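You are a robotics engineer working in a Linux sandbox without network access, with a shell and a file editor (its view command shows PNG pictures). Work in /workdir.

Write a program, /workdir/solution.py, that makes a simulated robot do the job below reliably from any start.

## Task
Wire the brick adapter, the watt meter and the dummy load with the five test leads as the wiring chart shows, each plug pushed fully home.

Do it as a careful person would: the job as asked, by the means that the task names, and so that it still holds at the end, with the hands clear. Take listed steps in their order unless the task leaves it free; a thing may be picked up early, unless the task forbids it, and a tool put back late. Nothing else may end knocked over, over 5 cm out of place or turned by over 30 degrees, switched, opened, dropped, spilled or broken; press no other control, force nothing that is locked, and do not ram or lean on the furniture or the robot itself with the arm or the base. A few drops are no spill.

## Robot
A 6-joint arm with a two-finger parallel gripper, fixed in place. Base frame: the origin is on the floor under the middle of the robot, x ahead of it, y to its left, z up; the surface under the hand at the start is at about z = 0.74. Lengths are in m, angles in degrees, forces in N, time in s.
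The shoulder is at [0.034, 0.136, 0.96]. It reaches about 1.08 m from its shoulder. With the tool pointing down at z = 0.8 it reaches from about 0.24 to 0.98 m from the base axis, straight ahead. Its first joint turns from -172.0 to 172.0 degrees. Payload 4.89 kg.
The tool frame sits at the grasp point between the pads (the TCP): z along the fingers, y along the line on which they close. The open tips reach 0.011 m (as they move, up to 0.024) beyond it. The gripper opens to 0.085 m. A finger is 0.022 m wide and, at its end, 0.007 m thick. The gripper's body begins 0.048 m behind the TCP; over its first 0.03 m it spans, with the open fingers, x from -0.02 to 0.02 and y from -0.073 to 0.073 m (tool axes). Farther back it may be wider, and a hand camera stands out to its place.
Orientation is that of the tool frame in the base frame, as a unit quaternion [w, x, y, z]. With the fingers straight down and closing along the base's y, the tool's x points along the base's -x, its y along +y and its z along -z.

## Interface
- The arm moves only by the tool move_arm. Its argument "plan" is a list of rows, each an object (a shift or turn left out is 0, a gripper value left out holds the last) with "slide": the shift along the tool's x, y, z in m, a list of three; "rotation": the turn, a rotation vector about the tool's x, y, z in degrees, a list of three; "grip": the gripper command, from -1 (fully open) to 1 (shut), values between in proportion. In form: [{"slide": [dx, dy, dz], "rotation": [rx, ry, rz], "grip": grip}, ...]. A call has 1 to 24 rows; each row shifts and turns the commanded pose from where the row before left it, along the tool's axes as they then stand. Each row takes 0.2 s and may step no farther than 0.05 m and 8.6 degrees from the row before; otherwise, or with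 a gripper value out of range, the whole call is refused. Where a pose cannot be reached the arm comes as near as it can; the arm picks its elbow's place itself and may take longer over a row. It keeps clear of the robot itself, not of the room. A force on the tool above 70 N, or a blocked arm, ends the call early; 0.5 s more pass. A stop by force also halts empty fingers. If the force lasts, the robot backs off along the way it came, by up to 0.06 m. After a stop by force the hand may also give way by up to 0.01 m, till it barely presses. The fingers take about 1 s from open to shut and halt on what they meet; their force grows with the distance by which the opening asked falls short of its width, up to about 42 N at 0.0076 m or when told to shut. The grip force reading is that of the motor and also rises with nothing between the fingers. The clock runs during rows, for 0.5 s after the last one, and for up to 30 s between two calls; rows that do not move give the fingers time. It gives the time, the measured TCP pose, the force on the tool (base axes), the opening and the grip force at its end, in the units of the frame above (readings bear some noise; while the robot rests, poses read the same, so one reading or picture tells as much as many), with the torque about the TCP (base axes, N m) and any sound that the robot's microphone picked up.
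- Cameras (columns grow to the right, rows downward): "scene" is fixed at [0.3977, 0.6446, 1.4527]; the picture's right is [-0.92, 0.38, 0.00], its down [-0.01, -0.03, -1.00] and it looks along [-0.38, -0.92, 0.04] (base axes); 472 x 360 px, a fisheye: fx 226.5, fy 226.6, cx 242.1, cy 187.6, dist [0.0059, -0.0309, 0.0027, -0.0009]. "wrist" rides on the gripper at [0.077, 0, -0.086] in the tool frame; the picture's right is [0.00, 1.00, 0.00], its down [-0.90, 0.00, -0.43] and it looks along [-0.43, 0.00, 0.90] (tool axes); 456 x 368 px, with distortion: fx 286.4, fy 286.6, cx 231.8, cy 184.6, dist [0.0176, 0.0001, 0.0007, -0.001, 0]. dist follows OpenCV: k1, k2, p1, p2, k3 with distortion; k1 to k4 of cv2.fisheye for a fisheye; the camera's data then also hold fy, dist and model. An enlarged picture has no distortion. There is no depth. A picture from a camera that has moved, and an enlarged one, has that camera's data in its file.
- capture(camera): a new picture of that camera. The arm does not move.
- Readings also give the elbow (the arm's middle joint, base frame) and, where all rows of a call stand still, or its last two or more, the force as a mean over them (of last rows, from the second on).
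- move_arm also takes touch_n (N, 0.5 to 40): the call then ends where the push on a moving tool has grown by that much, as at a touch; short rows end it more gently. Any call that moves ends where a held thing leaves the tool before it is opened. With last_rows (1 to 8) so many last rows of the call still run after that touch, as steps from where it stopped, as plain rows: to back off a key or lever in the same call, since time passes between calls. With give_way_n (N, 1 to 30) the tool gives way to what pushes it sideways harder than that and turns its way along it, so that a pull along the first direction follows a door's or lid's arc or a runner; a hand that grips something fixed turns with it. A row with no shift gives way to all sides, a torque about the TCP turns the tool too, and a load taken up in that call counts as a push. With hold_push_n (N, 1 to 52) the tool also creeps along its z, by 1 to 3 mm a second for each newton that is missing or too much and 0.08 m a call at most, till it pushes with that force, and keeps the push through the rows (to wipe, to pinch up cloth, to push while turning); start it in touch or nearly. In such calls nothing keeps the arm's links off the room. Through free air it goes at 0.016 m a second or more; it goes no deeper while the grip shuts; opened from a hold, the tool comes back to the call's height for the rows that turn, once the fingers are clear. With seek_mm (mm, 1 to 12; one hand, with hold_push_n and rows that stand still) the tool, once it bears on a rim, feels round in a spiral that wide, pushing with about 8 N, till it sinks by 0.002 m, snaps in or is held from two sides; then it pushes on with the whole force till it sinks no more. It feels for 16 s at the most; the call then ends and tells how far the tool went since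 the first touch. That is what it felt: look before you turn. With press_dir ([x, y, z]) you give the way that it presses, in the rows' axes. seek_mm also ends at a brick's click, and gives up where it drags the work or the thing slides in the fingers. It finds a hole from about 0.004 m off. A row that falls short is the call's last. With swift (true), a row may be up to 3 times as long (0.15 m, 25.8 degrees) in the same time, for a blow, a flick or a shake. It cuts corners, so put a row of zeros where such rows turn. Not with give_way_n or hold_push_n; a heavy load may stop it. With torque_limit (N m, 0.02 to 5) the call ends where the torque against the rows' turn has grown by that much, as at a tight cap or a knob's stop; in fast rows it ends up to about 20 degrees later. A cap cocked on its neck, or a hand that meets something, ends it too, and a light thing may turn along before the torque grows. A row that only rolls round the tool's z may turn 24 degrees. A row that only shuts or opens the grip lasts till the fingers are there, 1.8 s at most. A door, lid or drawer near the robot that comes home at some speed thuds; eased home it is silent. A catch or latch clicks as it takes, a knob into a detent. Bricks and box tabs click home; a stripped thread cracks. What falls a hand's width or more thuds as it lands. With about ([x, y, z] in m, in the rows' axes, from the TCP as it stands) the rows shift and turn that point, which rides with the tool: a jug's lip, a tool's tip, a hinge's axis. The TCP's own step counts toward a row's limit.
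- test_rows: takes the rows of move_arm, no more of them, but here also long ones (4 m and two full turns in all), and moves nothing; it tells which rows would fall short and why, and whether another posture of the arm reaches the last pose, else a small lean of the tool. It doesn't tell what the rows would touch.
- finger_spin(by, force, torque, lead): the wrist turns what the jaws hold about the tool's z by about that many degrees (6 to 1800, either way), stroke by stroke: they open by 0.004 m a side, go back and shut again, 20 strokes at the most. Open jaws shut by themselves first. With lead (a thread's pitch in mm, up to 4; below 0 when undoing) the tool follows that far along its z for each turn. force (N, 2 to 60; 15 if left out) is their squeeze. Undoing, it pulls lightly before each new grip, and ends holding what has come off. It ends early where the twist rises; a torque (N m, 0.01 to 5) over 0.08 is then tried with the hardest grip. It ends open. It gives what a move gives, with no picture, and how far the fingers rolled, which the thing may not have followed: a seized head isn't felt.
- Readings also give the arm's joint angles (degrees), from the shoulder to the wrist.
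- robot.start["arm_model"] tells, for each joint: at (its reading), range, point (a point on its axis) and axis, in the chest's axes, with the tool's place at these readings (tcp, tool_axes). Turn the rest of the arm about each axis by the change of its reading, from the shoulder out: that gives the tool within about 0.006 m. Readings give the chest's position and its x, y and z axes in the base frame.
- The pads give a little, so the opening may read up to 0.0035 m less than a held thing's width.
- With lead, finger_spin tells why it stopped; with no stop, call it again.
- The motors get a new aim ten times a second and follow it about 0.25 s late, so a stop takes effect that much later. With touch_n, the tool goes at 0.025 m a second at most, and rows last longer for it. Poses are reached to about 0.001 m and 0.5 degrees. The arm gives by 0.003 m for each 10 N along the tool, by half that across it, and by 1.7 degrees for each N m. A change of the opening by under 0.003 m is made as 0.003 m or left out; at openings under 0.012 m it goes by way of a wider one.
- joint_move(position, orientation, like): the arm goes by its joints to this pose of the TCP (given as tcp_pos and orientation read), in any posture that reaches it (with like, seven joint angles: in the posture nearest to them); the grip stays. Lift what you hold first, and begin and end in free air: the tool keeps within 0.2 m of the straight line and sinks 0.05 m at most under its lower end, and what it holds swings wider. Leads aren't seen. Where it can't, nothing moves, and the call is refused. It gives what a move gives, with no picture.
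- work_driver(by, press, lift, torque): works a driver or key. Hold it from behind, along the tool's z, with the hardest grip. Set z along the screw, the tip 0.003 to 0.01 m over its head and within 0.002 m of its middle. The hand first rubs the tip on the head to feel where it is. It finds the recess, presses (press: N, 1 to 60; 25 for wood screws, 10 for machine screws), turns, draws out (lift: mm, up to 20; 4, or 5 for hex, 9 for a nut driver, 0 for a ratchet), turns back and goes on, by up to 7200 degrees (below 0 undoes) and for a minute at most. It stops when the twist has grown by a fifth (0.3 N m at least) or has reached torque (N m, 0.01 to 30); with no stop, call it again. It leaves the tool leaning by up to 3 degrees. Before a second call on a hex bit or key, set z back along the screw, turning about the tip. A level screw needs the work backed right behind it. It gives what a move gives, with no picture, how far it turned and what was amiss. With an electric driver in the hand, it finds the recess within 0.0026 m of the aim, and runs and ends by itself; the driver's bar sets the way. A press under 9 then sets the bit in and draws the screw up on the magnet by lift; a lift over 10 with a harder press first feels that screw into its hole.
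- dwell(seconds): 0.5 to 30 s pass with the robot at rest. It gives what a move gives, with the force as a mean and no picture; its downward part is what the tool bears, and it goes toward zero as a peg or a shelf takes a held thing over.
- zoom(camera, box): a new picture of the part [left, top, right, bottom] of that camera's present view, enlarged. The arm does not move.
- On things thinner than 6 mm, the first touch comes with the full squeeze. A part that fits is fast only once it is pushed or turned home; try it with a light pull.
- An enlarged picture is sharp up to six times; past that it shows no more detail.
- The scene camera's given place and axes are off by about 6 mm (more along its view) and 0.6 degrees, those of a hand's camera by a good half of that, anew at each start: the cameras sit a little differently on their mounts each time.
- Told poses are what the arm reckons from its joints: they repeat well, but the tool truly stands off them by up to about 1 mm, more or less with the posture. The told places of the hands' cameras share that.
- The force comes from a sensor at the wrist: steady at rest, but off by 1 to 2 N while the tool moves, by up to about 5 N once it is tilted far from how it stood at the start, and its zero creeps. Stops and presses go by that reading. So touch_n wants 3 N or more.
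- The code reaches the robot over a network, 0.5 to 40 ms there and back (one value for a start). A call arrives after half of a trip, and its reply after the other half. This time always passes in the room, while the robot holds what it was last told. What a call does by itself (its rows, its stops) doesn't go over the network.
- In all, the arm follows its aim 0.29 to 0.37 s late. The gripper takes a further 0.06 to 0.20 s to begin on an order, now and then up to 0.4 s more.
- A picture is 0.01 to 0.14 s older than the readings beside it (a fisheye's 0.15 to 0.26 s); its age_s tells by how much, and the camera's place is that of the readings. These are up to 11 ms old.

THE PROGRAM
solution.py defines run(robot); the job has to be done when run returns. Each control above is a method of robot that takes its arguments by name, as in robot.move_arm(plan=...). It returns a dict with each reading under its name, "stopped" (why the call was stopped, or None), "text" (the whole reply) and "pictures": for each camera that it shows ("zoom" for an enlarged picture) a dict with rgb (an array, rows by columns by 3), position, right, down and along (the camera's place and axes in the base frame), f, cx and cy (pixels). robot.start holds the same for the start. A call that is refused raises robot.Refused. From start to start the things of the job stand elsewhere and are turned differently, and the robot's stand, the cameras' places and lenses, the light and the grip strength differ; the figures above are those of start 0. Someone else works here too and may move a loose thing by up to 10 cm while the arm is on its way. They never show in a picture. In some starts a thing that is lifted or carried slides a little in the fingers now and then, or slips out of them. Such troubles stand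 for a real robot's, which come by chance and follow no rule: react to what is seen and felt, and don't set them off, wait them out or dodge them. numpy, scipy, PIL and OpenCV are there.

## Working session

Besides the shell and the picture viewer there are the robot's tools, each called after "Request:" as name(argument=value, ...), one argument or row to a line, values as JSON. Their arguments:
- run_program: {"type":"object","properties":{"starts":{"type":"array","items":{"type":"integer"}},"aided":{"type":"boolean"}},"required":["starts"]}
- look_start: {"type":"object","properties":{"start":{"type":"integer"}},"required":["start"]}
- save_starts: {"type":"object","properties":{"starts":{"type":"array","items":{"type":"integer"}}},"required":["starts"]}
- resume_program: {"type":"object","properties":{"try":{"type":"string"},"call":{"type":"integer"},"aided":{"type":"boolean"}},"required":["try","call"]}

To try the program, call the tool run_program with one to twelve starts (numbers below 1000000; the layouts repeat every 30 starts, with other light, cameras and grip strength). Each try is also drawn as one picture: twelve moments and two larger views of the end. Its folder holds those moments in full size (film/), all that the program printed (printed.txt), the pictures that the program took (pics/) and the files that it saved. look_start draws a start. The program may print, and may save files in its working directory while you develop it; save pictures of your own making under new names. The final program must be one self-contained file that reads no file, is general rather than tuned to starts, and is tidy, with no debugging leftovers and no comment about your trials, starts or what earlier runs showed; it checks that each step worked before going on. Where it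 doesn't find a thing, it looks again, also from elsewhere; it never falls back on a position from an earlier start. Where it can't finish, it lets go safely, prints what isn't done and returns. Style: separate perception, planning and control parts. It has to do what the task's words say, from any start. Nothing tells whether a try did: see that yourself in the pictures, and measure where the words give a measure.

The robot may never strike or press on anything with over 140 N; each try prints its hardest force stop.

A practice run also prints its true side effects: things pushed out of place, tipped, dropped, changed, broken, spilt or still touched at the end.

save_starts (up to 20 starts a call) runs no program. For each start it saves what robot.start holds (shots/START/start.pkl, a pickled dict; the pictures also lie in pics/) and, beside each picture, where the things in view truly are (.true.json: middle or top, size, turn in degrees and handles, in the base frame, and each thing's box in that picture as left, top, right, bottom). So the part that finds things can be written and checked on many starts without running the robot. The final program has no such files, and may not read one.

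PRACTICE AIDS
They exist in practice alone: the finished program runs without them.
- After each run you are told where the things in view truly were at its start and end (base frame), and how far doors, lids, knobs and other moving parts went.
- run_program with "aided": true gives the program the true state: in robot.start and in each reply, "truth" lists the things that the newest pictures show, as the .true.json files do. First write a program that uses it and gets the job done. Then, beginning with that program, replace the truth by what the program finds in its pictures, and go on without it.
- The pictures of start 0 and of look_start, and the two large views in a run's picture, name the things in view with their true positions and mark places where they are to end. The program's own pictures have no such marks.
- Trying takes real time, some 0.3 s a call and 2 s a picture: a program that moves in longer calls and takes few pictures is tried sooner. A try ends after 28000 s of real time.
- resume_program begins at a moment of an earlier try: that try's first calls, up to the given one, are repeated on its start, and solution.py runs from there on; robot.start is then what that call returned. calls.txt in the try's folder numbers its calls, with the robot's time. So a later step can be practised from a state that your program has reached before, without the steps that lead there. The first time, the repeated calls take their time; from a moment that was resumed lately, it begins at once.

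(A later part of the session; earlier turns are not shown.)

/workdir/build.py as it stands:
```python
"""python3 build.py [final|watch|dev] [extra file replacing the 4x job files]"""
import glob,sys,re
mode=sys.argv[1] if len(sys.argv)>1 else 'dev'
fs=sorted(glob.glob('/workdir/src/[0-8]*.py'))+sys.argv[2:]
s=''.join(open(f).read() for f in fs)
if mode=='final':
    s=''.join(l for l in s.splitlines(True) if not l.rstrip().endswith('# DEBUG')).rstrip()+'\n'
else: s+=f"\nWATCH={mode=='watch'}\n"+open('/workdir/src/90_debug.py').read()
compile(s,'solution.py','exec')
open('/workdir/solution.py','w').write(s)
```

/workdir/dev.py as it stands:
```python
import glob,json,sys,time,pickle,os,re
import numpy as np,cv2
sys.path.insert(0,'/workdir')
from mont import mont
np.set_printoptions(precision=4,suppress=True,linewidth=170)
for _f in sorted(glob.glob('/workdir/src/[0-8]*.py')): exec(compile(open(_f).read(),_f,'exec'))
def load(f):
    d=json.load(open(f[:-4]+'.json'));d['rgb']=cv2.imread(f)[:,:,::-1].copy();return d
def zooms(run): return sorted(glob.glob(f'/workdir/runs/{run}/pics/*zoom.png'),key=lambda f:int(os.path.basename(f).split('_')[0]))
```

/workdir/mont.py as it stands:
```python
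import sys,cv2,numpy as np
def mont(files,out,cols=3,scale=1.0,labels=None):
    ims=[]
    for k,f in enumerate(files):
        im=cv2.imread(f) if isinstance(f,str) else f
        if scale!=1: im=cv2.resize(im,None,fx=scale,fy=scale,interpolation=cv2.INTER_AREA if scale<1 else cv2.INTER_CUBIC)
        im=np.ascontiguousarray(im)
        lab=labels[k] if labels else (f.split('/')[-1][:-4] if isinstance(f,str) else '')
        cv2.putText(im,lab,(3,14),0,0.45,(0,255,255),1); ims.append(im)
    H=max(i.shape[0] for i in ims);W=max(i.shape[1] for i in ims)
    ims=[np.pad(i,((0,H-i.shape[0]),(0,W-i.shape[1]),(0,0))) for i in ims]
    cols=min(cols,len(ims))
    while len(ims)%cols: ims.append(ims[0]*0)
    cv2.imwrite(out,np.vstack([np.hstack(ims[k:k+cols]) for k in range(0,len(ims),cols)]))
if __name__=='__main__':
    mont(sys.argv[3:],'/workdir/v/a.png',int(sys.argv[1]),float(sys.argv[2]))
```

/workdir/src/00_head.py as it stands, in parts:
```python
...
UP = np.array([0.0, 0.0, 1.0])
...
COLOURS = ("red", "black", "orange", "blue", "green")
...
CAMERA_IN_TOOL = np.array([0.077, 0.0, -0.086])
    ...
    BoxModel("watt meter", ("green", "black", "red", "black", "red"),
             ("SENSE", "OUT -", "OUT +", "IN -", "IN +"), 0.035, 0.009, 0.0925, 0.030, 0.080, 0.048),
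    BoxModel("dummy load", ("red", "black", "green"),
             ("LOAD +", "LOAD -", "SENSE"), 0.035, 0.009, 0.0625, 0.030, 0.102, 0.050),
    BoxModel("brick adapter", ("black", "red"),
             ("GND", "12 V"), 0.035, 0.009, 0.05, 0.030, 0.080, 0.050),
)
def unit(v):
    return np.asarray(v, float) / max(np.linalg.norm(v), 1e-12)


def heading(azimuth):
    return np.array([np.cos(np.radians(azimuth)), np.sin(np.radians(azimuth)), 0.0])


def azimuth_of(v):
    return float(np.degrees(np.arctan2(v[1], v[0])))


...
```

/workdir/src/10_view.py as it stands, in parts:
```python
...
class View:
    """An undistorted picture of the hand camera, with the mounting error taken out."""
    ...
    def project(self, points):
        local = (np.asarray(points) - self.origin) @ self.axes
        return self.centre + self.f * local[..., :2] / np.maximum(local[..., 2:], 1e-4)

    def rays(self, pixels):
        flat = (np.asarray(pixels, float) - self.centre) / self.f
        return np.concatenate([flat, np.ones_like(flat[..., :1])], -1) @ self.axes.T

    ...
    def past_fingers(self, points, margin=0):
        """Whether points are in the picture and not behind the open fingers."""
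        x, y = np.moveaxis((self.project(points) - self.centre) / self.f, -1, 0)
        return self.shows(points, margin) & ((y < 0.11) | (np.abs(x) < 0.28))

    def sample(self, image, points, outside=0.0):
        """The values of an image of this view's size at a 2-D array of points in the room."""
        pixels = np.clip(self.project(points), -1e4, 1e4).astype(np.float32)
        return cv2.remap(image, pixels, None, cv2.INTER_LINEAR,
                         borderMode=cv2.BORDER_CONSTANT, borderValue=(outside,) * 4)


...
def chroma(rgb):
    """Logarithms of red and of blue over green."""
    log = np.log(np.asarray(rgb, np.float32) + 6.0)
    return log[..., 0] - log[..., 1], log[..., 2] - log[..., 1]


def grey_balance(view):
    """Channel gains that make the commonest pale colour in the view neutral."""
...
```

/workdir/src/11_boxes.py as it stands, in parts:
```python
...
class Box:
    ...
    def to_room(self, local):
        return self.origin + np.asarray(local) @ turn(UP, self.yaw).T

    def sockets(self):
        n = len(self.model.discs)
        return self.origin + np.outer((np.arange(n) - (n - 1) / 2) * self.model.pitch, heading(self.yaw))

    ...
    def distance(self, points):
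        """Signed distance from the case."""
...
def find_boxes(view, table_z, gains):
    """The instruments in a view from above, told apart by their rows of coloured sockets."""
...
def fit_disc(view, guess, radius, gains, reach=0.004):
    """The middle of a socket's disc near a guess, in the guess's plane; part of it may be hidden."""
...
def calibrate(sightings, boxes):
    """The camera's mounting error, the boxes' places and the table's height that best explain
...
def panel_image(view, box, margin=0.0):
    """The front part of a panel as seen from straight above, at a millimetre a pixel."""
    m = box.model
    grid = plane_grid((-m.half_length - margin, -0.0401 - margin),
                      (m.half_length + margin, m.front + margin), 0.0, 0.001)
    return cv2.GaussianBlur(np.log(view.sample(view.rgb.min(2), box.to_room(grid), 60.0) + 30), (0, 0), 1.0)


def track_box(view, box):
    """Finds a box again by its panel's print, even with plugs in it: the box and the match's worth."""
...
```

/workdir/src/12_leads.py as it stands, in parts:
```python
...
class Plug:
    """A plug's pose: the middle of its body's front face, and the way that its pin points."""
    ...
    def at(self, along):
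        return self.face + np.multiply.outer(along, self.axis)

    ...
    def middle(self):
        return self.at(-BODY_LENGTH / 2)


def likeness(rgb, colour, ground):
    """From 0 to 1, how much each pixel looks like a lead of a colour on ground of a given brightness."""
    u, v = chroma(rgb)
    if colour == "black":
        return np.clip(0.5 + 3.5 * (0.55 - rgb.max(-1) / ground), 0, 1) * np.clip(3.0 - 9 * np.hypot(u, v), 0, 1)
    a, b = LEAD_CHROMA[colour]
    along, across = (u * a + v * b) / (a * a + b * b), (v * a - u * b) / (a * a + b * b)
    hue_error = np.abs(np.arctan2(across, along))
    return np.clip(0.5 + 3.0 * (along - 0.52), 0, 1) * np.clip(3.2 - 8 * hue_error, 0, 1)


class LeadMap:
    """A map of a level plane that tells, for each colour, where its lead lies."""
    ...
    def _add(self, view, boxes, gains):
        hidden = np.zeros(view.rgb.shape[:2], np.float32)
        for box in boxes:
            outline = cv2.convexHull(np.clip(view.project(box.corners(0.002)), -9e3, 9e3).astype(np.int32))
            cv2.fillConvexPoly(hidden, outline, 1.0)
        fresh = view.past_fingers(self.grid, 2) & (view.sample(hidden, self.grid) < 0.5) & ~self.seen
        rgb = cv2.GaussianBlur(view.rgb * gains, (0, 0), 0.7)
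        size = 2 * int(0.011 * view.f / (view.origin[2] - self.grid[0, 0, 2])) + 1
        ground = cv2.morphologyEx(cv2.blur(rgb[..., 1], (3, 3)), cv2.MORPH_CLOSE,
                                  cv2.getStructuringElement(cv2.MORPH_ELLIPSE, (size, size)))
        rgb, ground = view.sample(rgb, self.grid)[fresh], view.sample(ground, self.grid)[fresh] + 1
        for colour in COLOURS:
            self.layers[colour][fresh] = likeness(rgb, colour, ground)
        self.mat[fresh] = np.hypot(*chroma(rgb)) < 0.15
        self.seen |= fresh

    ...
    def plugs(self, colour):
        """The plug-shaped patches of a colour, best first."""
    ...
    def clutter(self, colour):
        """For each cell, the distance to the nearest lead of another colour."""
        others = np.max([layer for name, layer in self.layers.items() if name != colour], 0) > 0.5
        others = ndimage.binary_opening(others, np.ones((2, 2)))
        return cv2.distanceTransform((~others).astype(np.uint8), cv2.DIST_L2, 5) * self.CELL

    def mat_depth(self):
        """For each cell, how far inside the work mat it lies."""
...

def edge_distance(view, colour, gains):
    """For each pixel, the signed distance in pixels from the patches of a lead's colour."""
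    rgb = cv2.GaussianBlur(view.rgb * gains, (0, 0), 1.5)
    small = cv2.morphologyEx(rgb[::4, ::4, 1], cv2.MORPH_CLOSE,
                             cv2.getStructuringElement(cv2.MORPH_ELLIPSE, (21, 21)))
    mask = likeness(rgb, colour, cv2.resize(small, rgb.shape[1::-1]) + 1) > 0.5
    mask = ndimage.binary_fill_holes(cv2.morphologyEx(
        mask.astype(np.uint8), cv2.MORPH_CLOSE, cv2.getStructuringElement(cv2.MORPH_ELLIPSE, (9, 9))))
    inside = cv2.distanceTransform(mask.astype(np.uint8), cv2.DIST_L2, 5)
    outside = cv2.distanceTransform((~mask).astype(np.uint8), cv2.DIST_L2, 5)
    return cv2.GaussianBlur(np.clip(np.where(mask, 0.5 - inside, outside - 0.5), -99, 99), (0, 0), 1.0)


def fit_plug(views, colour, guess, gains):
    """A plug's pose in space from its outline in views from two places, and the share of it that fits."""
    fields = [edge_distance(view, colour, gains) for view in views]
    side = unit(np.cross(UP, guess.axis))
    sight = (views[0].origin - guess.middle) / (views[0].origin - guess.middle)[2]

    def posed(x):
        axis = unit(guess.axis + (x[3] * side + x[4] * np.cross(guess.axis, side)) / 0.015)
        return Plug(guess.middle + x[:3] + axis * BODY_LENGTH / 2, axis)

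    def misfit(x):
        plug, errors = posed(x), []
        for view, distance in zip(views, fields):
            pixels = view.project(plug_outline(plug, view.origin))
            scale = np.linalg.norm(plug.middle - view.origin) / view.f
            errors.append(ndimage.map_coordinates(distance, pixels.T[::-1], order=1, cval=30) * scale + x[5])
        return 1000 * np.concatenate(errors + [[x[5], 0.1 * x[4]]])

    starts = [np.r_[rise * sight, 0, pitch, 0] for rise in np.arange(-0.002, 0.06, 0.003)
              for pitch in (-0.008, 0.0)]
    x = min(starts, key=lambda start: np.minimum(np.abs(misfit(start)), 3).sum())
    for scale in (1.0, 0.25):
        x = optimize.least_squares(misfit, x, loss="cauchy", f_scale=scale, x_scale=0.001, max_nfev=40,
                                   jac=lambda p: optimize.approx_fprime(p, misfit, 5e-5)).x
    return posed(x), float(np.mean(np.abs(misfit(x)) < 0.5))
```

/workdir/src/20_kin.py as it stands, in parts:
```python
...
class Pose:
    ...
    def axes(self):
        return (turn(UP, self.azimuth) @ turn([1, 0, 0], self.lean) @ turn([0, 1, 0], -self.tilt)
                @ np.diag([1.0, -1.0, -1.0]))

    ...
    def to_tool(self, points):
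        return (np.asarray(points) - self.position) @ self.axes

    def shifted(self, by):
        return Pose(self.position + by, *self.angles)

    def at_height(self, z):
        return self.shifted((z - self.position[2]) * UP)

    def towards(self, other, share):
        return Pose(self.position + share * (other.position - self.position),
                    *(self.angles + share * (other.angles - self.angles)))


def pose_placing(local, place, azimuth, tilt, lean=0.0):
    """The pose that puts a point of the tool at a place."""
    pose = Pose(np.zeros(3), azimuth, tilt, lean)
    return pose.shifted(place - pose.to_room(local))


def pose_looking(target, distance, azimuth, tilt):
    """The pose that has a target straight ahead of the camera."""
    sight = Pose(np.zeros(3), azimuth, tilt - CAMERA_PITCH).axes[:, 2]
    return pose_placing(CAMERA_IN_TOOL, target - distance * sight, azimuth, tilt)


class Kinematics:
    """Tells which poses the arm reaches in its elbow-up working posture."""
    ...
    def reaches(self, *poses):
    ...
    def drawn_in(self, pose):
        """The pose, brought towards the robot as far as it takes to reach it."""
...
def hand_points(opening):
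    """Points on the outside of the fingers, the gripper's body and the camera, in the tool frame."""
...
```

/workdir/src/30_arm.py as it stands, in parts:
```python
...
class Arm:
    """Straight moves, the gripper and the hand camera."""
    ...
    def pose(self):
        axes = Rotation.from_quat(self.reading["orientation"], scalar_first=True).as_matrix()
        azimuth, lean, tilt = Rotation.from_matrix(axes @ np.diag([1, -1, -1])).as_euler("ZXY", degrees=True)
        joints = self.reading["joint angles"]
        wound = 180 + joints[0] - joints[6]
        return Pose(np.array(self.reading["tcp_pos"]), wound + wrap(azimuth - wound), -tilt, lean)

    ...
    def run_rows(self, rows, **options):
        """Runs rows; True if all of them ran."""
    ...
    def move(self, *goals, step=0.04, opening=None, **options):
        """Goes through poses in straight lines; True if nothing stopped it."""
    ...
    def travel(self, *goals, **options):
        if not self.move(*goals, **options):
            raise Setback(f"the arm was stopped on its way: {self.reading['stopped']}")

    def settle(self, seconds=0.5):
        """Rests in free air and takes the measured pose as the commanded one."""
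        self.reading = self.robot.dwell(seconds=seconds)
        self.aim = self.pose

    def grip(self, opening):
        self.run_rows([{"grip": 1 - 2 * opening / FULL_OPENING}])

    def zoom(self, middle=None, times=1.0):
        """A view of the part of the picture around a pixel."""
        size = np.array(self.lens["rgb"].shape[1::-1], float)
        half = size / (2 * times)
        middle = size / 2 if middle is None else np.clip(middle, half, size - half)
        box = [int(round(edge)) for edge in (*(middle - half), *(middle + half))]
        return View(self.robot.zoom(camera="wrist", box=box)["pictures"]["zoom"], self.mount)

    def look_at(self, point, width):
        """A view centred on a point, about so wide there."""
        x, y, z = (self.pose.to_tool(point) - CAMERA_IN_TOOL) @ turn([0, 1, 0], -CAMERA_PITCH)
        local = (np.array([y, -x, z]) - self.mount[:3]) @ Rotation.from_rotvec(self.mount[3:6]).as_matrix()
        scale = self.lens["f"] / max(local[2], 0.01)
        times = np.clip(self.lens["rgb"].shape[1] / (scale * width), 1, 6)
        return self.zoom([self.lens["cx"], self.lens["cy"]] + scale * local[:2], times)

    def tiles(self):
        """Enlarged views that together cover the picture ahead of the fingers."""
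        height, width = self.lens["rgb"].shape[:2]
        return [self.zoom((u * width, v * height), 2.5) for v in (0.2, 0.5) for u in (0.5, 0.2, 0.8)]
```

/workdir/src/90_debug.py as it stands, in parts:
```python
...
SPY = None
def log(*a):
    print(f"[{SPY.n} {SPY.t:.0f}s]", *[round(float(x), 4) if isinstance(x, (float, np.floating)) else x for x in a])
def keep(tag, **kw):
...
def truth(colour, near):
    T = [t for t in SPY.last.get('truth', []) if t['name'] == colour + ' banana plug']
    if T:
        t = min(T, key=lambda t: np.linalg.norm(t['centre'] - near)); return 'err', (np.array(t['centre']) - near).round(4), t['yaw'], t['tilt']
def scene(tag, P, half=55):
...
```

Request:
run_program(
  starts=[10,21],
)

```text
start 10: the program ran to its end; ended at 27 s after 33 calls; force stops 0; side effects: none; picture: runs/007_start10/film.png
truly, at the start (base frame, m): red test lead middle [0.768, 0.26, 0.743]; red banana plug middle [0.955, 0.26, 0.746], turned 90.0 degrees; red banana plug middle [0.581, 0.26, 0.746], turned 90.0 degrees; black test lead middle [0.704, 0.187, 0.743]; black banana plug middle [0.891, 0.185, 0.746], turned 89.0 degrees; black banana plug middle [0.517, 0.19, 0.746], turned 89.0 degrees; orange test lead middle [0.877, 0.318, 0.743]; orange banana plug middle [1.063, 0.297, 0.746], turned 83.0 degrees; orange banana plug middle [0.692, 0.343, 0.746], turned 79.0 degrees; blue test lead middle [0.775, 0.208, 0.743]; blue banana plug middle [0.962, 0.213, 0.746], turned 91.0 degrees; blue banana plug middle [0.588, 0.204, 0.746], turned 91.0 degrees; green test lead middle [0.781, 0.336, 0.743]; green banana plug middle [0.966, 0.359, 0.746], turned 97.0 degrees; green banana plug middle [0.595, 0.312, 0.746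], turned 97.0 degrees; dummy load middle [0.604, 0.077, 0.765], turned -179.0 degrees
truly, at the end (base frame, m): red test lead middle [0.768, 0.26, 0.743]; red banana plug middle [0.955, 0.26, 0.746], turned 90.0 degrees; red banana plug middle [0.581, 0.26, 0.746], turned 90.0 degrees; black test lead middle [0.704, 0.187, 0.743]; black banana plug middle [0.891, 0.185, 0.746], turned 89.0 degrees; black banana plug middle [0.517, 0.19, 0.746], turned 89.0 degrees; orange test lead middle [0.877, 0.318, 0.743]; orange banana plug middle [1.063, 0.297, 0.746], turned 83.0 degrees; blue test lead middle [0.775, 0.208, 0.743]; blue banana plug middle [0.962, 0.213, 0.746], turned 91.0 degrees; blue banana plug middle [0.588, 0.204, 0.746], turned 91.0 degrees; green test lead middle [0.781, 0.336, 0.743]; green banana plug middle [0.966, 0.359, 0.746], turned 97.0 degrees; green banana plug middle [0.595, 0.312, 0.746], turned 97.0 degrees; brick adapter middle [0.972, 0.101, 0.765], turned -176.0 degrees; watt meter middle [0.791, 0.066, 0.764], turned -170.0 degrees
 -0.026   0.0784  0.2567  0.0104]
[10 9s] [0.6898 0.2254 0.9758] [-0.0003 -0.0011 -0.0002] [-0.     -0.0013  0.0001] [ 89.861  -15.2747  -0.1821] [ 0.0605  0.067   0.     -0.0981 -0.1187 -0.2745 -0.1163]
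[15 13s] [0.8446 0.1338 0.9728] [ 0.0007  0.001  -0.0008] [ 0.0004  0.0012 -0.001 ] [150.4546  -0.1108  -0.0292] [-0.0932 -0.0458  0.     -0.0272 -0.1387  0.0167  0.2667]
[20 17s] [0.7493 0.1294 0.9693] [-0.0002  0.      0.0011] [0.0002 0.0002 0.0002] [199.858   35.0625  -0.2356] [ 0.0913 -0.2211  0.      0.5202  0.4358  0.2414 -0.015 ]
[25 23s] [0.6414 0.0671 0.9693] [-0.0005  0.0001  0.0009] [-0.0003  0.0001  0.0009] [39.7706 35.1848  0.0312] [ 0.0561  0.0888  0.     -0.0799 -0.1874  0.0472 -0.2045]
[30 27s] [0.886  0.062  0.9741] [ 0.0002  0.0012 -0.0008] [ 0.0004  0.0009 -0.0013] [110.1819  29.6355   0.4806] [-0.1681 -0.5946  0.      1.1072  0.6073 -0.4783 -0.3215]
[33 27s] [-2.1359 -0.6673 -3.0878 -0.7917 -0.3815 -2.4801 -1.7198] 0.7396 0.0001 48
                                                                                                                                                                                                                                                                                                                                                                                                                                                                                                                                                                                                                                                                                                                                                                                                                                                                                                                                                                                                                                                                                                                                                                                                                                                                                                                                                                                                                                                                                                                                                            
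[33 27s] real 20.0272 cpu 1.9612

start 21: the program ran to its end; ended at 27 s after 33 calls; force stops 0; side effects: none; picture: runs/007_start21/film.png
truly, at the start (base frame, m): red test lead middle [0.711, 0.203, 0.743]; red banana plug middle [0.898, 0.2, 0.746], turned 89.0 degrees; red banana plug middle [0.524, 0.206, 0.746], turned 89.0 degrees; black test lead middle [0.785, 0.138, 0.743]; black banana plug middle [0.972, 0.126, 0.746], turned 82.0 degrees; black banana plug middle [0.598, 0.14, 0.746], turned 89.0 degrees; orange test lead middle [0.725, 0.282, 0.743]; orange banana plug middle [0.912, 0.281, 0.746], turned 90.0 degrees; orange banana plug middle [0.538, 0.282, 0.746], turned 90.0 degrees; blue test lead middle [0.877, 0.16, 0.743]; blue banana plug middle [1.061, 0.128, 0.746], turned 79.0 degrees; blue banana plug middle [0.692, 0.192, 0.746], turned 80.0 degrees; green test lead middle [0.713, 0.239, 0.743]; green banana plug middle [0.9, 0.235, 0.746], turned 89.0 degrees; green banana plug middle [0.526, 0.243, 0.746], turned 89.0 degrees; dummy load middle [0.581, 0.041, 0.765], turned 175.0 degrees
truly, at the end (base frame, m): red test lead middle [0.711, 0.203, 0.743]; red banana plug middle [0.898, 0.2, 0.746], turned 89.0 degrees; red banana plug middle [0.524, 0.206, 0.746], turned 89.0 degrees; black test lead middle [0.785, 0.138, 0.743]; black banana plug middle [0.972, 0.126, 0.746], turned 82.0 degrees; black banana plug middle [0.598, 0.14, 0.746], turned 89.0 degrees; orange test lead middle [0.725, 0.282, 0.743]; orange banana plug middle [0.912, 0.281, 0.746], turned 90.0 degrees; orange banana plug middle [0.538, 0.282, 0.746], turned 90.0 degrees; blue test lead middle [0.877, 0.16, 0.743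]; blue banana plug middle [1.061, 0.128, 0.746], turned 79.0 degrees; blue banana plug middle [0.692, 0.192, 0.746], turned 80.0 degrees; green test lead middle [0.713, 0.239, 0.743]; green banana plug middle [0.9, 0.235, 0.746], turned 89.0 degrees; green banana plug middle [0.526, 0.243, 0.746], turned 89.0 degrees; brick adapter middle [0.952, 0.053, 0.765], turned 177.0 degrees
.1187  0.1625  0.2947  0.0177]
[10 9s] [0.6694 0.1926 0.9758] [ 0.0001 -0.0001 -0.0001] [ 0.     -0.0002 -0.0002] [ 90.1713 -15.1947  -0.0589] [-0.0669  0.0293  0.      0.0572 -0.0547 -0.2411  0.1361]
[15 13s] [0.8242 0.101  0.9728] [-0.0002 -0.      0.    ] [-0.0003  0.0001  0.    ] [149.7311  -0.1107  -0.0299] [ 0.0185  0.0465  0.     -0.1439 -0.1689  0.0152 -0.1615]
[20 16s] [0.7288 0.0966 0.9693] [ 0.0004 -0.0007  0.0003] [ 0.0004 -0.0006  0.0002] [200.0456  34.8788  -0.0163] [ 0.0171  0.0365  0.     -0.0267 -0.022   0.012   0.1225]
[25 23s] [0.6209 0.0343 0.9693] [ 0.0005 -0.001   0.0006] [ 0.0006 -0.0009  0.0005] [40.2992 34.6774 -0.0834] [-0.0042  0.0505  0.      0.2967  0.4529 -0.2778  0.2889]
[30 27s] [0.8855 0.0306 0.9741] [ 0.0001  0.     -0.0004] [ 0.0001 -0.0002 -0.0002] [109.9328  30.013   -0.2013] [ 0.0714  0.4972  0.     -0.9521 -0.6655  0.1356  0.0725]
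[33 27s] [-1.1278  1.098   7.5464 -4.2395 -0.863   3.779   0.8106] 0.7393 0.0001 45
                                                                                                                                                                                                                                                                                                                                                                                                                                                                                                                                                                                                                                                                                                                                                                                                                                                                                                                                                                                                                                                                                                                                                                                                                                                                                                                                                                                                                                                                                                                                                            
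[33 27s] real 19.2114 cpu 1.9894
```

```bash
cd /workdir; sed -i 's/0.0925, 0.030, 0.080, 0.048/0.0925, 0.032, 0.078, 0.048/; s/0.0625, 0.030, 0.102, 0.050/0.0625, 0.032, 0.100, 0.050/; s/0.009, 0.05, 0.030, 0.080, 0.050/0.009, 0.055, 0.032, 0.078, 0.050/' src/00_head.py; cat > t1.py <<'EOF'
exec(open('dev.py').read())
BGR=dict(red=(0,0,255),black=(0,0,0),orange=(0,140,255),blue=(255,60,0),green=(0,170,0))
ims=[]
for s in (2,11,20,21):
    V=[View(load(f)) for f in zooms(f'006_start{s}')]
    g=grey_balance(V[0]);t=time.time()
    B=find_boxes(V[0],.74,g)
    M=LeadMap(V[1:7],(.38,.05),(1.15,.42),.745,B.values(),g);t1=time.time()
    im=np.full(M.seen.shape+(3,),140.);im[M.seen]=200;im[M.mat_depth()>0]+=40
    for c in COLOURS: im=im*(1-M.layers[c][...,None])+M.layers[c][...,None]*BGR[c]
    im=im.astype(np.uint8)
    for c in COLOURS:
        P=M.plugs(c);print(s,c,[(p.middle[:2].round(3).tolist(),round(azimuth_of(p.axis)),round(p.score,2)) for p in P])
        for p in P: cv2.line(im,*[tuple(((p.at(a)-M.grid[0,0])[:2]*1000).astype(int).tolist()) for a in (0,.016)],(255,0,255),2)
    print(t1-t,time.time()-t1);ims.append(im[::-1])
mont(ims,'v/a.png',2)
EOF
python3 t1.py
```

```text
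2 red [([0.681, 0.269], 180, 0.95), ([1.058, 0.25], 0, 0.94)]
2 black [([0.612, 0.186], 180, 0.83), ([0.988, 0.192], 0, 0.72)]
2 orange [([0.63, 0.359], 180, 0.93), ([1.007, 0.355], 0, 0.9)]
2 blue [([0.587, 0.26], 168, 0.96), ([0.964, 0.242], 0, 0.91)]
2 green [([0.495, 0.195], -168, 0.96), ([0.859, 0.3], 12, 0.92)]
0.5331413745880127 0.389695405960083
11 red [([0.531, 0.264], 180, 0.97), ([0.904, 0.263], 0, 0.95)]
11 black [([0.93, 0.165], -6, 0.72), ([0.558, 0.195], 174, 0.69)]
11 orange [([1.014, 0.303], -6, 0.91), ([0.644, 0.351], 174, 0.9)]
11 blue [([0.602, 0.24], 180, 0.93), ([0.976, 0.259], 6, 0.93)]
11 green [([0.667, 0.177], -174, 0.92), ([1.039, 0.217], 6, 0.91)]
0.5379905700683594 0.3912663459777832
20 red [([1.023, 0.273], 0, 0.96), ([0.651, 0.262], -174, 0.95)]
20 black [([0.521, 0.194], 180, 0.74), ([0.893, 0.19], 0, 0.71)]
20 orange [([0.491, 0.35], 180, 0.94), ([0.862, 0.337], 0, 0.92)]
20 blue [([0.61, 0.215], 180, 0.97), ([0.981, 0.219], 0, 0.96)]
20 green [([0.465, 0.263], -174, 0.97), ([0.836, 0.298], 6, 0.96)]
0.4764096736907959 0.38987207412719727
21 red [([0.519, 0.209], 180, 0.96), ([0.897, 0.204], 0, 0.85)]
21 black [([0.595, 0.143], 180, 0.75), ([0.971, 0.13], -6, 0.67), ([0.909, 0.096], 90, 0.62)]
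21 orange [([0.534, 0.286], 180, 0.91)]
21 blue [([1.065, 0.132], -12, 0.91), ([0.692, 0.195], 168, 0.88)]
21 green [([0.521, 0.247], 180, 0.96), ([0.9, 0.24], 0, 0.93)]
0.4540572166442871 0.5173494815826416
```

View /workdir/v/a.png

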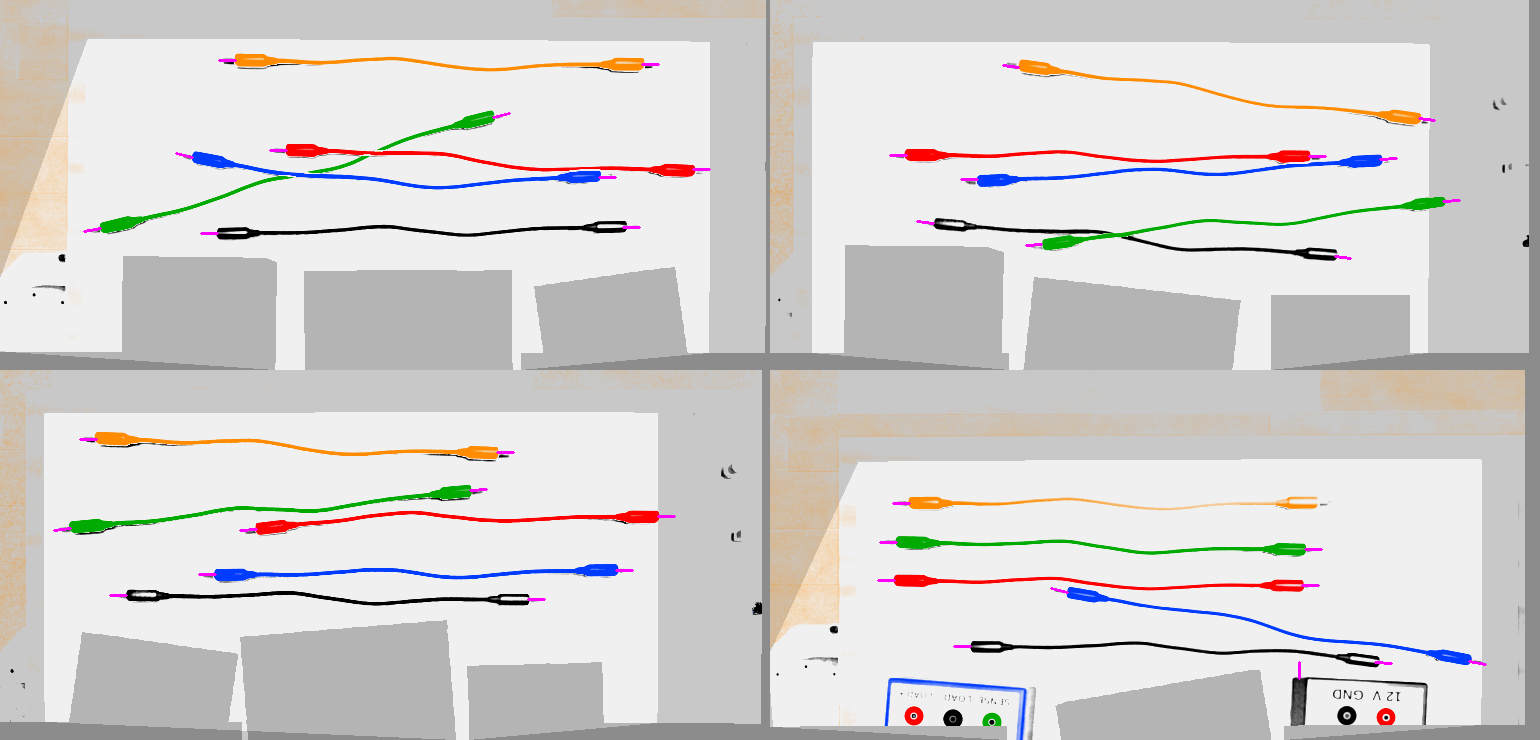

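```bash
cd /workdir; cat > ed.py <<'EOF'
def sub(f,a,b,n=1):
    import glob
    f=glob.glob(f'/workdir/src/{f}*')[0]
    s=open(f).read()
    assert s.count(a)>=1,('missing',f,a)
    assert n==0 or s.count(a)==n,('count',s.count(a),a)
    open(f,'w').write(s.replace(a,b))
def between(f,a,b,new):
    import glob
    f=glob.glob(f'/workdir/src/{f}*')[0]
    s=open(f).read();i=s.index(a);j=s.index(b,i+1) if b else len(s)
    open(f,'w').write(s[:i]+new+s[j:])
EOF
python3 - <<'EOF'
from ed import *
sub('12','''    hue_error = np.abs(np.arctan2(across, along))
    return np.clip(0.5 + 3.0 * (along - 0.52), 0, 1) * np.clip(3.2 - 8 * hue_error, 0, 1)
''','''    hue_error = np.abs(np.arctan2(across, along)) - 0.2 * np.clip((rgb.max(-1) - 215) / 20, 0, 1)
    return np.clip(0.5 + 4.0 * (along - 0.52), 0, 1) * np.clip(3.2 - 8 * hue_error, 0, 1)


def colour_layers(view, gains, distance, colours):
    """The likeness to each colour of a view of leads at a distance, with their glints taken out."""
    def disc(width):
        return cv2.getStructuringElement(cv2.MORPH_ELLIPSE, (2 * int(width / 2) + 1,) * 2)

    millimetre = 0.001 * view.f / distance
    rgb = cv2.GaussianBlur(view.rgb * gains, (0, 0), max(0.7, 0.3 * millimetre))
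    small = cv2.resize(rgb[..., 1], None, fx=1 / millimetre, fy=1 / millimetre, interpolation=cv2.INTER_AREA)
    small = cv2.morphologyEx(cv2.medianBlur(small, 5), cv2.MORPH_CLOSE, disc(27))
    ground = cv2.resize(small, rgb.shape[1::-1]) + 1
    return {colour: cv2.morphologyEx(likeness(rgb, colour, ground), cv2.MORPH_CLOSE,
                                     disc((5.0 if colour == "black" else 2.0) * millimetre))
            for colour in colours}
''')
between('12','        rgb = cv2.GaussianBlur(view.rgb * gains, (0, 0), 0.7)','        self.seen |=','''        distance = (self.grid[0, 0, 2] - view.origin[2]) / view.rays(np.array(view.rgb.shape[1::-1]) / 2)[2]
        for colour, layer in colour_layers(view, gains, distance, COLOURS).items():
            self.layers[colour][fresh] = view.sample(layer, self.grid)[fresh]
        grey = np.hypot(*chroma(cv2.blur(view.rgb * gains, (3, 3))))
        self.mat[fresh] = view.sample(grey, self.grid)[fresh] < 0.11
''')
between('12','def edge_distance','    inside = cv2.distanceTransform(mask','''def edge_distance(view, colour, gains, near):
    """For each pixel, the signed distance in pixels from the patches of a lead's colour."""
    mask = colour_layers(view, gains, np.linalg.norm(near - view.origin), [colour])[colour] > 0.5
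    mask = ndimage.binary_fill_holes(mask)
''')
sub('12','edge_distance(view, colour, gains) for','edge_distance(view, colour, gains, guess.middle) for')
sub('12','np.ones((2, 2))','np.ones((3, 3))')
sub('30','''    def grip(self''','''    def nudge(self, goal):
        """Goes to a pose close by, and makes up for what the arm falls short of it."""
        self.travel(goal, step=0.01)
        for _ in range(2):
            self.aim = self.pose
            if np.linalg.norm(goal.position - self.aim.position) < 0.0004:
                break
            self.travel(goal, goal)

    def grip(self''')
EOF
cat > e2.py <<'EOF'
WIRING={'red':[('watt meter',4),('brick adapter',1)],'black':[('watt meter',3),('brick adapter',0)],
 'green':[('dummy load',2),('watt meter',0)],'blue':[('dummy load',1),('watt meter',1)],'orange':[('dummy load',0),('watt meter',2)]}
class J:
    def __init__(s,robot):
        s.robot=robot;s.arm=Arm(robot);s.kin=Kinematics(robot.start)
    def setup(s):
        arm,kin=s.arm,s.kin
        arm.travel(arm.pose.at_height(1.12),pose_looking(np.array([.76,.05,.79]),.46,90,20))
        v=arm.zoom();s.g=g=grey_balance(v);B=find_boxes(v,.74,g)
        mid=np.mean([b.origin for b in B.values()],0);S=[]
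        for k,(d,az,t,off) in enumerate([(.46,90,13,0),(.33,90,-15,-.1),(.3,150,0,.1),(.3,200,35,-.1),(.3,70,35,-.1)]):
            arm.travel(kin.drawn_in(pose_looking(mid+[off,0,0],d,az,t)));arm.settle()
            for n,b in B.items():
                v=arm.look_at(b.origin,.2)
                for i,p in enumerate(b.sockets()):
                    if v.past_fingers(p,25):
                        c=fit_disc(v,p,.009,g,.012)
                        if c is not None: S.append((v,n,i,v.project(c)))
        arm.mount,s.B,s.z,e=calibrate(S,B);log(arm.mount*1000,s.z,e*1000,len(S));s.mid=mid
    def survey(s):
        arm=s.arm
        arm.travel(pose_looking(s.mid+[0,.02,0],.46,90,14),opening=.085);arm.settle()
        v=arm.zoom();T=arm.tiles();cv2.imwrite(f'o{SPY.n:04d}.jpg',v.rgb[:,:,::-1])
        scene('survey',s.mid+[0,.08,0],75)
        for n,b in s.B.items():
            if b.panel is None: b.panel=panel_image(v,b)
            s.B[n],sc=track_box(v,b);log(n,sc,s.B[n].origin-b.origin)
        keep('survey',v=v,T=T,B=s.B,mount=arm.mount,g=s.g,z=s.z)
        s.M=LeadMap(T,s.mid+[-.42,-.08,0],s.mid+[.42,.34,0],s.z+.005,s.B.values(),s.g)
    def pick(s,c,plug):
        arm=s.arm
        v1=arm.look_at(plug.middle,.1)
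        az=azimuth_of(plug.axis)%360
        side=np.cross(UP,plug.axis);side*=-np.sign(side@(v1.origin-plug.middle))
        arm.travel(s.kin.drawn_in(pose_placing(CAMERA_IN_TOOL,plug.middle+.07*side+.36*UP,az,22)));arm.settle()
        v2=arm.look_at(plug.middle,.1);keep('stereo',V=[v1,v2],c=c,plug=plug,mount=arm.mount,g=s.g)
        plug,q=fit_plug([v1,v2],c,plug,s.g);az=azimuth_of(plug.axis)%360;pitch=np.degrees(np.arcsin(plug.axis[2]))
        log(c,plug.middle,az,pitch,q,truth(c,plug.at(-.011)))
        G=plug.at(-.021);G[2]=max(s.z,G[2]-.007)
        P=pose_placing([-.011,0,.024],G,az,50+pitch)
        log('clear',min(b.distance(P.to_room(hand_points(.024))).min() for b in s.B.values()),s.kin.reaches(P))
        arm.travel(P.shifted(.15*UP),opening=.024);arm.travel(P.shifted(.03*UP),step=.025);arm.nudge(P.shifted(.014*UP))
        ok=arm.move(P.shifted(-.002*UP),step=.002,touch_n=4);log('down',ok,arm.pose.position-P.position,arm.force)
        arm.move(arm.pose.shifted(.0004*UP))
        arm.grip(0);P=arm.pose
        held=Plug(P.to_tool(plug.face)*[1,0,1],unit(plug.axis@P.axes*[1,0,1]));log('held',arm.opening,held,arm.force)
        s.hand(c,held,'grasp')
        arm.travel(P.shifted(.07*UP),step=.02)
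        return held
    def hand(s,c,held,tag):
        P=s.arm.pose;v=s.arm.look_at(P.to_room(held.at(-.006)),.068)
        keep('hand',v=v,c=c,held=held,P=P,mount=s.arm.mount,g=s.g,stage=tag,truth=truth(c,P.to_room(held.at(-.011))))
        log(tag,s.arm.opening,truth(c,P.to_room(held.at(-.011))))
    def insert(s,c,held,sock,az,first):
        arm=s.arm;S=s.B[sock[0]].sockets()[sock[1]]
        tilt=-np.degrees(np.arctan2(held.axis[0],held.axis[2]))
        while not s.kin.reaches(pose_placing(held.face,S+.1*UP,az,tilt)): az+=10
        P=pose_placing(held.face,S,az,tilt)
        if first:
            Q=S+.2*heading(42);Q[2]=s.z
            H=s.kin.drawn_in(pose_placing(held.face,Q+.07*heading(az)+.34*UP,az,tilt+20))
            arm.travel(arm.aim.towards(H,.5).at_height(s.z+.3),H,step=.025);arm.settle();scene('hang',Q+.15*UP,75)
            v=arm.zoom();log('hang',H.to_room(held.face),Q,truth(c,Q))
            arm.travel(H.shifted(-.08*UP),P.shifted(.09*UP),step=.02)
        else:
            arm.travel(P.shifted(.09*UP+.04*heading(90)),P.shifted(.09*UP),step=.025)
        scene('hover',S,55)
        for h in (.06,.024):
            arm.travel(P.shifted(h*UP),step=.015);arm.settle()
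            v=arm.look_at(S,.06);d=fit_disc(v,S,.009,s.g);log('socket',h,az,None if d is None else (d-S)*1000)
            s.hand(c,held,'hover')
        if d is not None: P=P.shifted(d-S)
        arm.nudge(P.shifted(.02*UP));f0=arm.force
        ok=arm.move(P.shifted(-.002*UP),step=.002,touch_n=5);log('touch',ok,(arm.pose.position-P.position)*1000,arm.force-f0)
        arm.run_rows([{}]*12,hold_push_n=30,seek_mm=4,press_dir=(-UP@arm.pose.axes).tolist());log('seek',(arm.pose.position-P.position)*1000,arm.force-f0,arm.reading['text'].split('chest axes')[1].split('\n',1)[1:])
        s.hand(c,held,'home')
        for k in range(3):
            e=arm.force-f0
            if abs(e[2])<4: break
            arm.move(arm.aim.shifted(e[2]*.00025*UP));log('relax',(arm.pose.position-P.position)*1000,arm.force-f0)
        arm.grip(.022);arm.settle();log('open',(arm.pose.position-P.position)*1000,arm.force-f0)
        arm.move(arm.aim.shifted(-.03*arm.aim.axes[:,2]),step=.01);arm.settle()
        v=arm.look_at(S+.015*UP,.07);keep('seated',v=v,c=c,S=S,mount=arm.mount,g=s.g);log('seated',truth(c,S+.011*UP))
        arm.move(arm.aim.shifted(-.06*arm.aim.axes[:,2]),arm.aim.shifted(-.06*arm.aim.axes[:,2]+.15*UP),step=.025)
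def run(robot):
    j=J(robot);j.setup()
    for c in ORDER:
        for e in (0,1):
            j.survey();P=j.M.plugs(c);log(c,[(p.middle,azimuth_of(p.axis),p.score) for p in P])
            S=j.B[WIRING[c][0][0]].sockets()[WIRING[c][0][1]]
            p=min(P[:2],key=lambda p:p.middle[0]) if e==0 else [p for p in P if np.linalg.norm((p.middle-S)[:2])>.08][0]
            j.insert(c,j.pick(c,p),WIRING[c][e],(120,90)[e],e==0)
    j.survey()
ORDER=['red','green','blue','orange','black']
EOF
python3 build.py watch e2.py
```

```text
(no output)
```

Request:
run_program(
  starts=[10],
  aided=true,
)

```text
start 10: the program ran to its end; ended at 604 s after 517 calls; force stops 0; side effects: none; picture: runs/008_start10/film.png
truly, at the start (base frame, m): red test lead middle [0.768, 0.26, 0.743]; red banana plug middle [0.955, 0.26, 0.746], turned 90.0 degrees; red banana plug middle [0.581, 0.26, 0.746], turned 90.0 degrees; black test lead middle [0.704, 0.187, 0.743]; black banana plug middle [0.891, 0.185, 0.746], turned 89.0 degrees; black banana plug middle [0.517, 0.19, 0.746], turned 89.0 degrees; orange test lead middle [0.877, 0.318, 0.743]; orange banana plug middle [1.063, 0.297, 0.746], turned 83.0 degrees; orange banana plug middle [0.692, 0.343, 0.746], turned 79.0 degrees; blue test lead middle [0.775, 0.208, 0.743]; blue banana plug middle [0.962, 0.213, 0.746], turned 91.0 degrees; blue banana plug middle [0.588, 0.204, 0.746], turned 91.0 degrees; green test lead middle [0.781, 0.336, 0.743]; green banana plug middle [0.966, 0.359, 0.746], turned 97.0 degrees; green banana plug middle [0.595, 0.312, 0.746], turned 97.0 degrees; dummy load middle [0.604, 0.077, 0.765], turned -179.0 degrees
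truly, at the end (base frame, m): red test lead middle [0.916, 0.071, 0.789]; red banana plug middle [0.909, 0.214, 0.755], turned 103.0 degrees; red banana plug middle [0.847, 0.069, 0.794], turned -18.0 degrees; black test lead middle [0.87, 0.05, 0.773]; black banana plug middle [0.881, 0.179, 0.746], turned 26.0 degrees; black banana plug middle [0.797, 0.086, 0.794], turned 153.0 degrees; orange test lead middle [0.877, 0.336, 0.743]; orange banana plug middle [1.06, 0.298, 0.746], turned 76.0 degrees; orange banana plug middle [0.692, 0.345, 0.746], turned 91.0 degrees; blue test lead middle [0.656, 0.029, 0.856]; blue banana plug middle [0.752, 0.081, 0.801], turned 67.0 degrees; blue banana plug middle [0.564, 0.068, 0.796], turned 165.0 degrees; green test lead middle [0.619, 0.032, 0.834]; green banana plug middle [0.718, 0.075, 0.804], turned 68.0 degrees; green banana plug middle [0.565, 0.105, 0.796], turned 123.0 degrees; watt meter middle [0.791, 0.066, 0.764], turned -170.0 degrees
1129]), 26.0, 90)
[493 580s] socket 0.024 110 [-0.267   0.0199  0.    ]
[494 580s] hover 0.0 ('err', array([-0.0741,  0.0539, -0.0783]), 26.0, 90)
[498 586s] touch True [ 0.2684 -0.3615 -2.1305] [ 0.  -0.2  0.4]
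[499 591s]    stop: stopped in row 12: it sank and bears again, or is held from two sides; the commanded pose is now the measured one [0.9399, 0.1704, 0.8118] [-2.9, 2.1, 6.9]
[499 591s] seek [  0.2684   8.0385 -12.1305] [-2.6  3.2  5.8] ['stopped in row 12: it sank and bears again, or is held from two sides; the commanded pose is now the measured one']
[500 591s] home 0.0 ('err', array([-0.0738,  0.0483, -0.044 ]), 26.0, 90)
[501 592s] relax [  0.1684   8.0385 -11.8305] [-0.5  2.1  3.7]
[503 595s] open [ -0.3316   9.4385 -10.8305] [-0.1  1.7  2.4]
[506 597s] seated ('err', array([-0.0731,  0.0557, -0.0545]), 26.0, 90)
[517 604s] watt meter 0.7307 [0. 0. 0.]
[517 604s] dummy load 0.8545 [0. 0. 0.]
[517 604s] brick adapter 0.9211 [0. 0. 0.]
                                                                                                                                                                                                                                                                                                                                                                                                                                                                                                                                                                                                                                                                                                                                                                                                                                                                                                                                                                                                                                                                                                                                                                                                                                                                                                                                                                                                                                                                                                                                                            
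[517 604s] real 693.1813 cpu 19.6707
```

```bash
cd /workdir/runs/008_start10; grep -v -E "watt meter|dummy load|brick adapter|stop:" printed.txt | sed 's/array//g; s/np.float64//g; s/; the commanded pose.*//; s/  */ /g' | cut -c1-190 | head -75; python3 /workdir/mont.py 4 0.9 $(ls s0*.jpg | head -12)
```

```text
[28 24s] [-2.3214 -1.0122 -2.7167 -1.6744 0.1557 -1.9548 -1.4074] 0.7395 0.148 39
[ WARN:0@19.118] global loadsave.cpp:1063 imwrite_ Unsupported depth image for selected encoder is fallbacked to CV_8U.
[39 27s] red [(([0.5828, 0.2617, 0.7445]), 180.0, 0.9597034454345703), (([0.9558, 0.2617, 0.7445]), 0.0, 0.9424776434898376)]
[43 33s] red [0.5844 0.2612 0.7446] 180.1219 -7.1197 0.9857 ('err', ([ 0.0006, -0.0012, 0.0019]), 90.0, 90)
[43 33s] clear 0.0524 True
[49 42s] down False [0.0003 0.0006 0.0002] [ 0.2 -0.3 0.2]
[51 44s] held 0.0111 Plug(face=([ 0.0062, -0. , 0.0365]), axis=([0.6388, 0. , 0.7694])) [0.3 0.3 0.5]
[52 44s] grasp 0.0111 ('err', ([0.0006, 0.0003, 0.0019]), 90.0, 90)
[57 51s] hang [0.8559 0.26 1.0795] [1.0055 0.2351 0.7395] ('err', ([-0.1155, -0.0221, 0.0705]), 23.0, 3)
[62 56s] socket 0.06 120 [-0.1492 -0.5521 0. ]
[63 56s] hover 0.0111 ('err', ([-0.0009, 0.001 , 0.0007]), 53.0, 7)
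[66 59s] socket 0.024 120 [-0.3337 -0.062 0. ]
[67 59s] hover 0.0111 ('err', ([-0.0005, 0.0009, 0.0003]), 52.0, 7)
[69 61s] touch False [ 0.2858 0.0115 15.9437] [-0.5 -0.2 0.3]
[70 78s] seek [0.7858 2.6115 8.1437] [-3.6 1.9 7.9] []
[71 78s] home 0.0111 ('err', ([-0.0022, 0.0042, 0.0034]), 48.0, 35)
[72 79s] relax [1.4858 2.0115 8.1437] [-1.7 0.5 3.6]
[74 81s] open [1.5858 1.4115 7.1437] [-0.4 -0.3 -0.3]
[77 84s] seated ('err', ([-0.0068, -0.0083, -0.0045]), 153.0, 90)
[88 90s] red [(([0.9082, 0.1917, 0.7445]), 132.0, 0.9424347281455994)]
[92 94s] red [0.9087 0.1914 0.7413] 131.8312 -9.8029 0.9286 ('err', ([-0.0031, -0.0024, 0.0163]), 63.0, 53)
[92 94s] clear 0.0012 False
[98 103s] down True [-0.0247 -0.0225 0.0487] [-0.3 0.1 -0.4]
[100 105s] held 0.0 Plug(face=([-0.0216, 0. , 0.1252]), axis=([ 0.8864, -0. , 0.463 ])) [-0.4 0.3 -0.7]
[101 105s] grasp 0.0 ('err', ([0.0448, 0.0408, 0.0177]), 63.0, 53)
[107 113s] socket 0.06 120 [ 0.04 -0.7515 0. ]
[108 113s] hover 0.0 ('err', ([-0.1005, -0.0252, -0.1326]), 153.0, 90)
[111 116s] socket 0.024 120 [ 0.0477 -0.71 0. ]
[112 116s] hover 0.0 ('err', ([-0.0857, 0.0664, -0.0677]), 63.0, 53)
[116 121s] touch True [ 0.7316 -0.2587 -0.6941] [ 0. -0.1 -0.4]
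[117 129s] seek [ 0.9316 -0.4587 -65.4941] [-0.4 -1.1 4.2] ['stopped in row 12: it sank and bears again, or is held from two sides
[118 129s] home 0.0 ('err', ([-0.0843, 0.065 , 0.0383]), 110.0, 54)
[119 130s] relax [ 1.4316 -0.0587 -65.4941] [-0.7 0.1 0.8]
[121 132s] open [ 1.4316 0.0413 -65.2941] [0.1 0.2 0. ]
[124 134s] seated ('err', ([-0.085 , 0.0685, -0.0435]), 113.0, 54)
[135 140s] green [(([0.9658, 0.3605, 0.7445]), 6.000000000000001, 0.9563872218132019), (([0.5958, 0.3133, 0.7445]), -174.00000000000003, 0.9453290700912476)]
[139 146s] green [0.5969 0.3135 0.7434] 187.8651 -2.0061 0.9429 ('err', ([ 0.0011, -0.0009, 0.0027]), 98.0, 90)
[139 146s] clear 0.1137 True
[145 155s] down False [0.0005 0.0007 0.0006] [ 0.1 -0.5 0.7]
[147 158s] held 0.0111 Plug(face=([ 0.0054, -0. , 0.0383]), axis=([0.6425, 0. , 0.7663])) [ 0.1 -0.8 0.8]
[148 158s] grasp 0.0111 ('err', ([ 0.0002, -0.0006, 0.0027]), 99.0, 90)
[153 164s] hang [0.7531 0.3063 1.0795] [0.7881 0.2457 0.7395] ('err', ([0.0219, 0.0093, 0.0755]), 22.0, 3)
[158 170s] socket 0.06 120 [-0.1349 -0.4612 0. ]
[159 170s] hover 0.0111 ('err', ([-0.0017, 0.0015, 0.001 ]), 52.0, 3)
[162 173s] socket 0.024 120 [-0.15 -0.2778 0. ]
[163 173s] hover 0.0111 ('err', ([-0.0008, 0.0014, 0.0008]), 52.0, 3)
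[167 177s] touch False [-0.5477 -0.0436 15.8098] [-0.3 0.2 0.2]
[168 194s] seek [ 1.0523 1.7564 11.6098] [2.2 0.4 7.1] []
[169 194s] home 0.0111 ('err', ([-0.0028, 0.0034, 0.0039]), 52.0, 18)
[170 195s] relax [ 0.3523 2.0564 11.5098] [0.7 0. 2.8]
[172 197s] open [ 0.3523 1.8564 10.6098] [0.2 0. 0.5]
[175 200s] seated ('err', ([-0.0704, -0.0049, -0.0045]), 163.0, 90)
[186 206s] green [(([0.7687, 0.2067, 0.7445]), 84.0, 0.9108574986457825)]
[190 210s] green [0.769 0.2061 0.7502] 81.8496 -29.486 0.9429 ('err', ([-0.0015, -0.0025, 0.0028]), 39.0, 68)
[190 210s] clear 0.0448 True
[196 218s] down True [ 0.0007 0.0005 -0.0026] [-0.7 -0.1 0.2]
[198 220s] held 0.0111 Plug(face=([ 0.0042, -0. , 0.0305]), axis=([0.6409, 0. , 0.7676])) [-0.6 0.3 -0.2]
[199 220s] grasp 0.0111 ('err', ([-0.001 , -0.0034, 0.0028]), 34.0, 68)
[205 227s] socket 0.06 90 [-0.0356 -0.1846 0. ]
[206 227s] hover 0.0111 ('err', ([-0.0001, 0.0003, 0.0033]), 68.0, 8)
[209 229s] socket 0.024 90 [-0.0571 0.2623 0. ]
[210 229s] hover 0.0111 ('err', ([-0. , 0.0007, 0.0034]), 68.0, 8)
[212 232s] touch False [ 0.1796 -0.2168 12.4361] [ 0. -0.2 1. ]
[213 242s] seek [-1.1204 -1.2168 -1.1639] [-0.5 0.3 2. ] ['stopped in row 12: it sank and bears again, or is held from two sides
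[214 242s] home 0.0111 ('err', ([0.0001, 0.0017, 0.0041]), 68.0, 1)
[216 244s] open [-1.1204 -1.1168 -1.1639] [-0.2 -0.1 0.7]
[219 246s] seated ('err', ([-0.0011, -0.0013, 0.0055]), 68.0, 1)
[230 253s] blue [(([0.9539, 0.2012, 0.7445]), -12.000000000000032, 0.9268538355827332), (([0.5828, 0.2044, 0.7445]), -174.00000000000003, 0.9182538986206055)]
[234 260s] blue [0.5841 0.2046 0.7426] 183.4549 -1.6992 0.9429 ('err', ([ 0.0009, -0.0003, 0.0035]), 93.0, 90)
[234 260s] clear 0.0035 True
[239 267s] down False [-0.0006 0.0009 0.0038] [-0.6 -0.4 1.4]
[241 269s] held 0.0111 Plug(face=([ 0.0014, -0. , 0.0404]), axis=([ 0.6426, -0. , 0.7662])) [-0.2 -1.3 0.4]
[242 269s] grasp 0.0111 ('err', ([ 0.001 , -0.0001, 0.0035]), 95.0, 90)
[247 276s] hang [0.7181 0.306 1.0795] [0.7531 0.2454 0.7395] ('err', ([0.0329, 0.0046, 0.0785]), 23.0, 5)
[252 282s] socket 0.06 120 [-0.2075 -0.1695 0. ]
```

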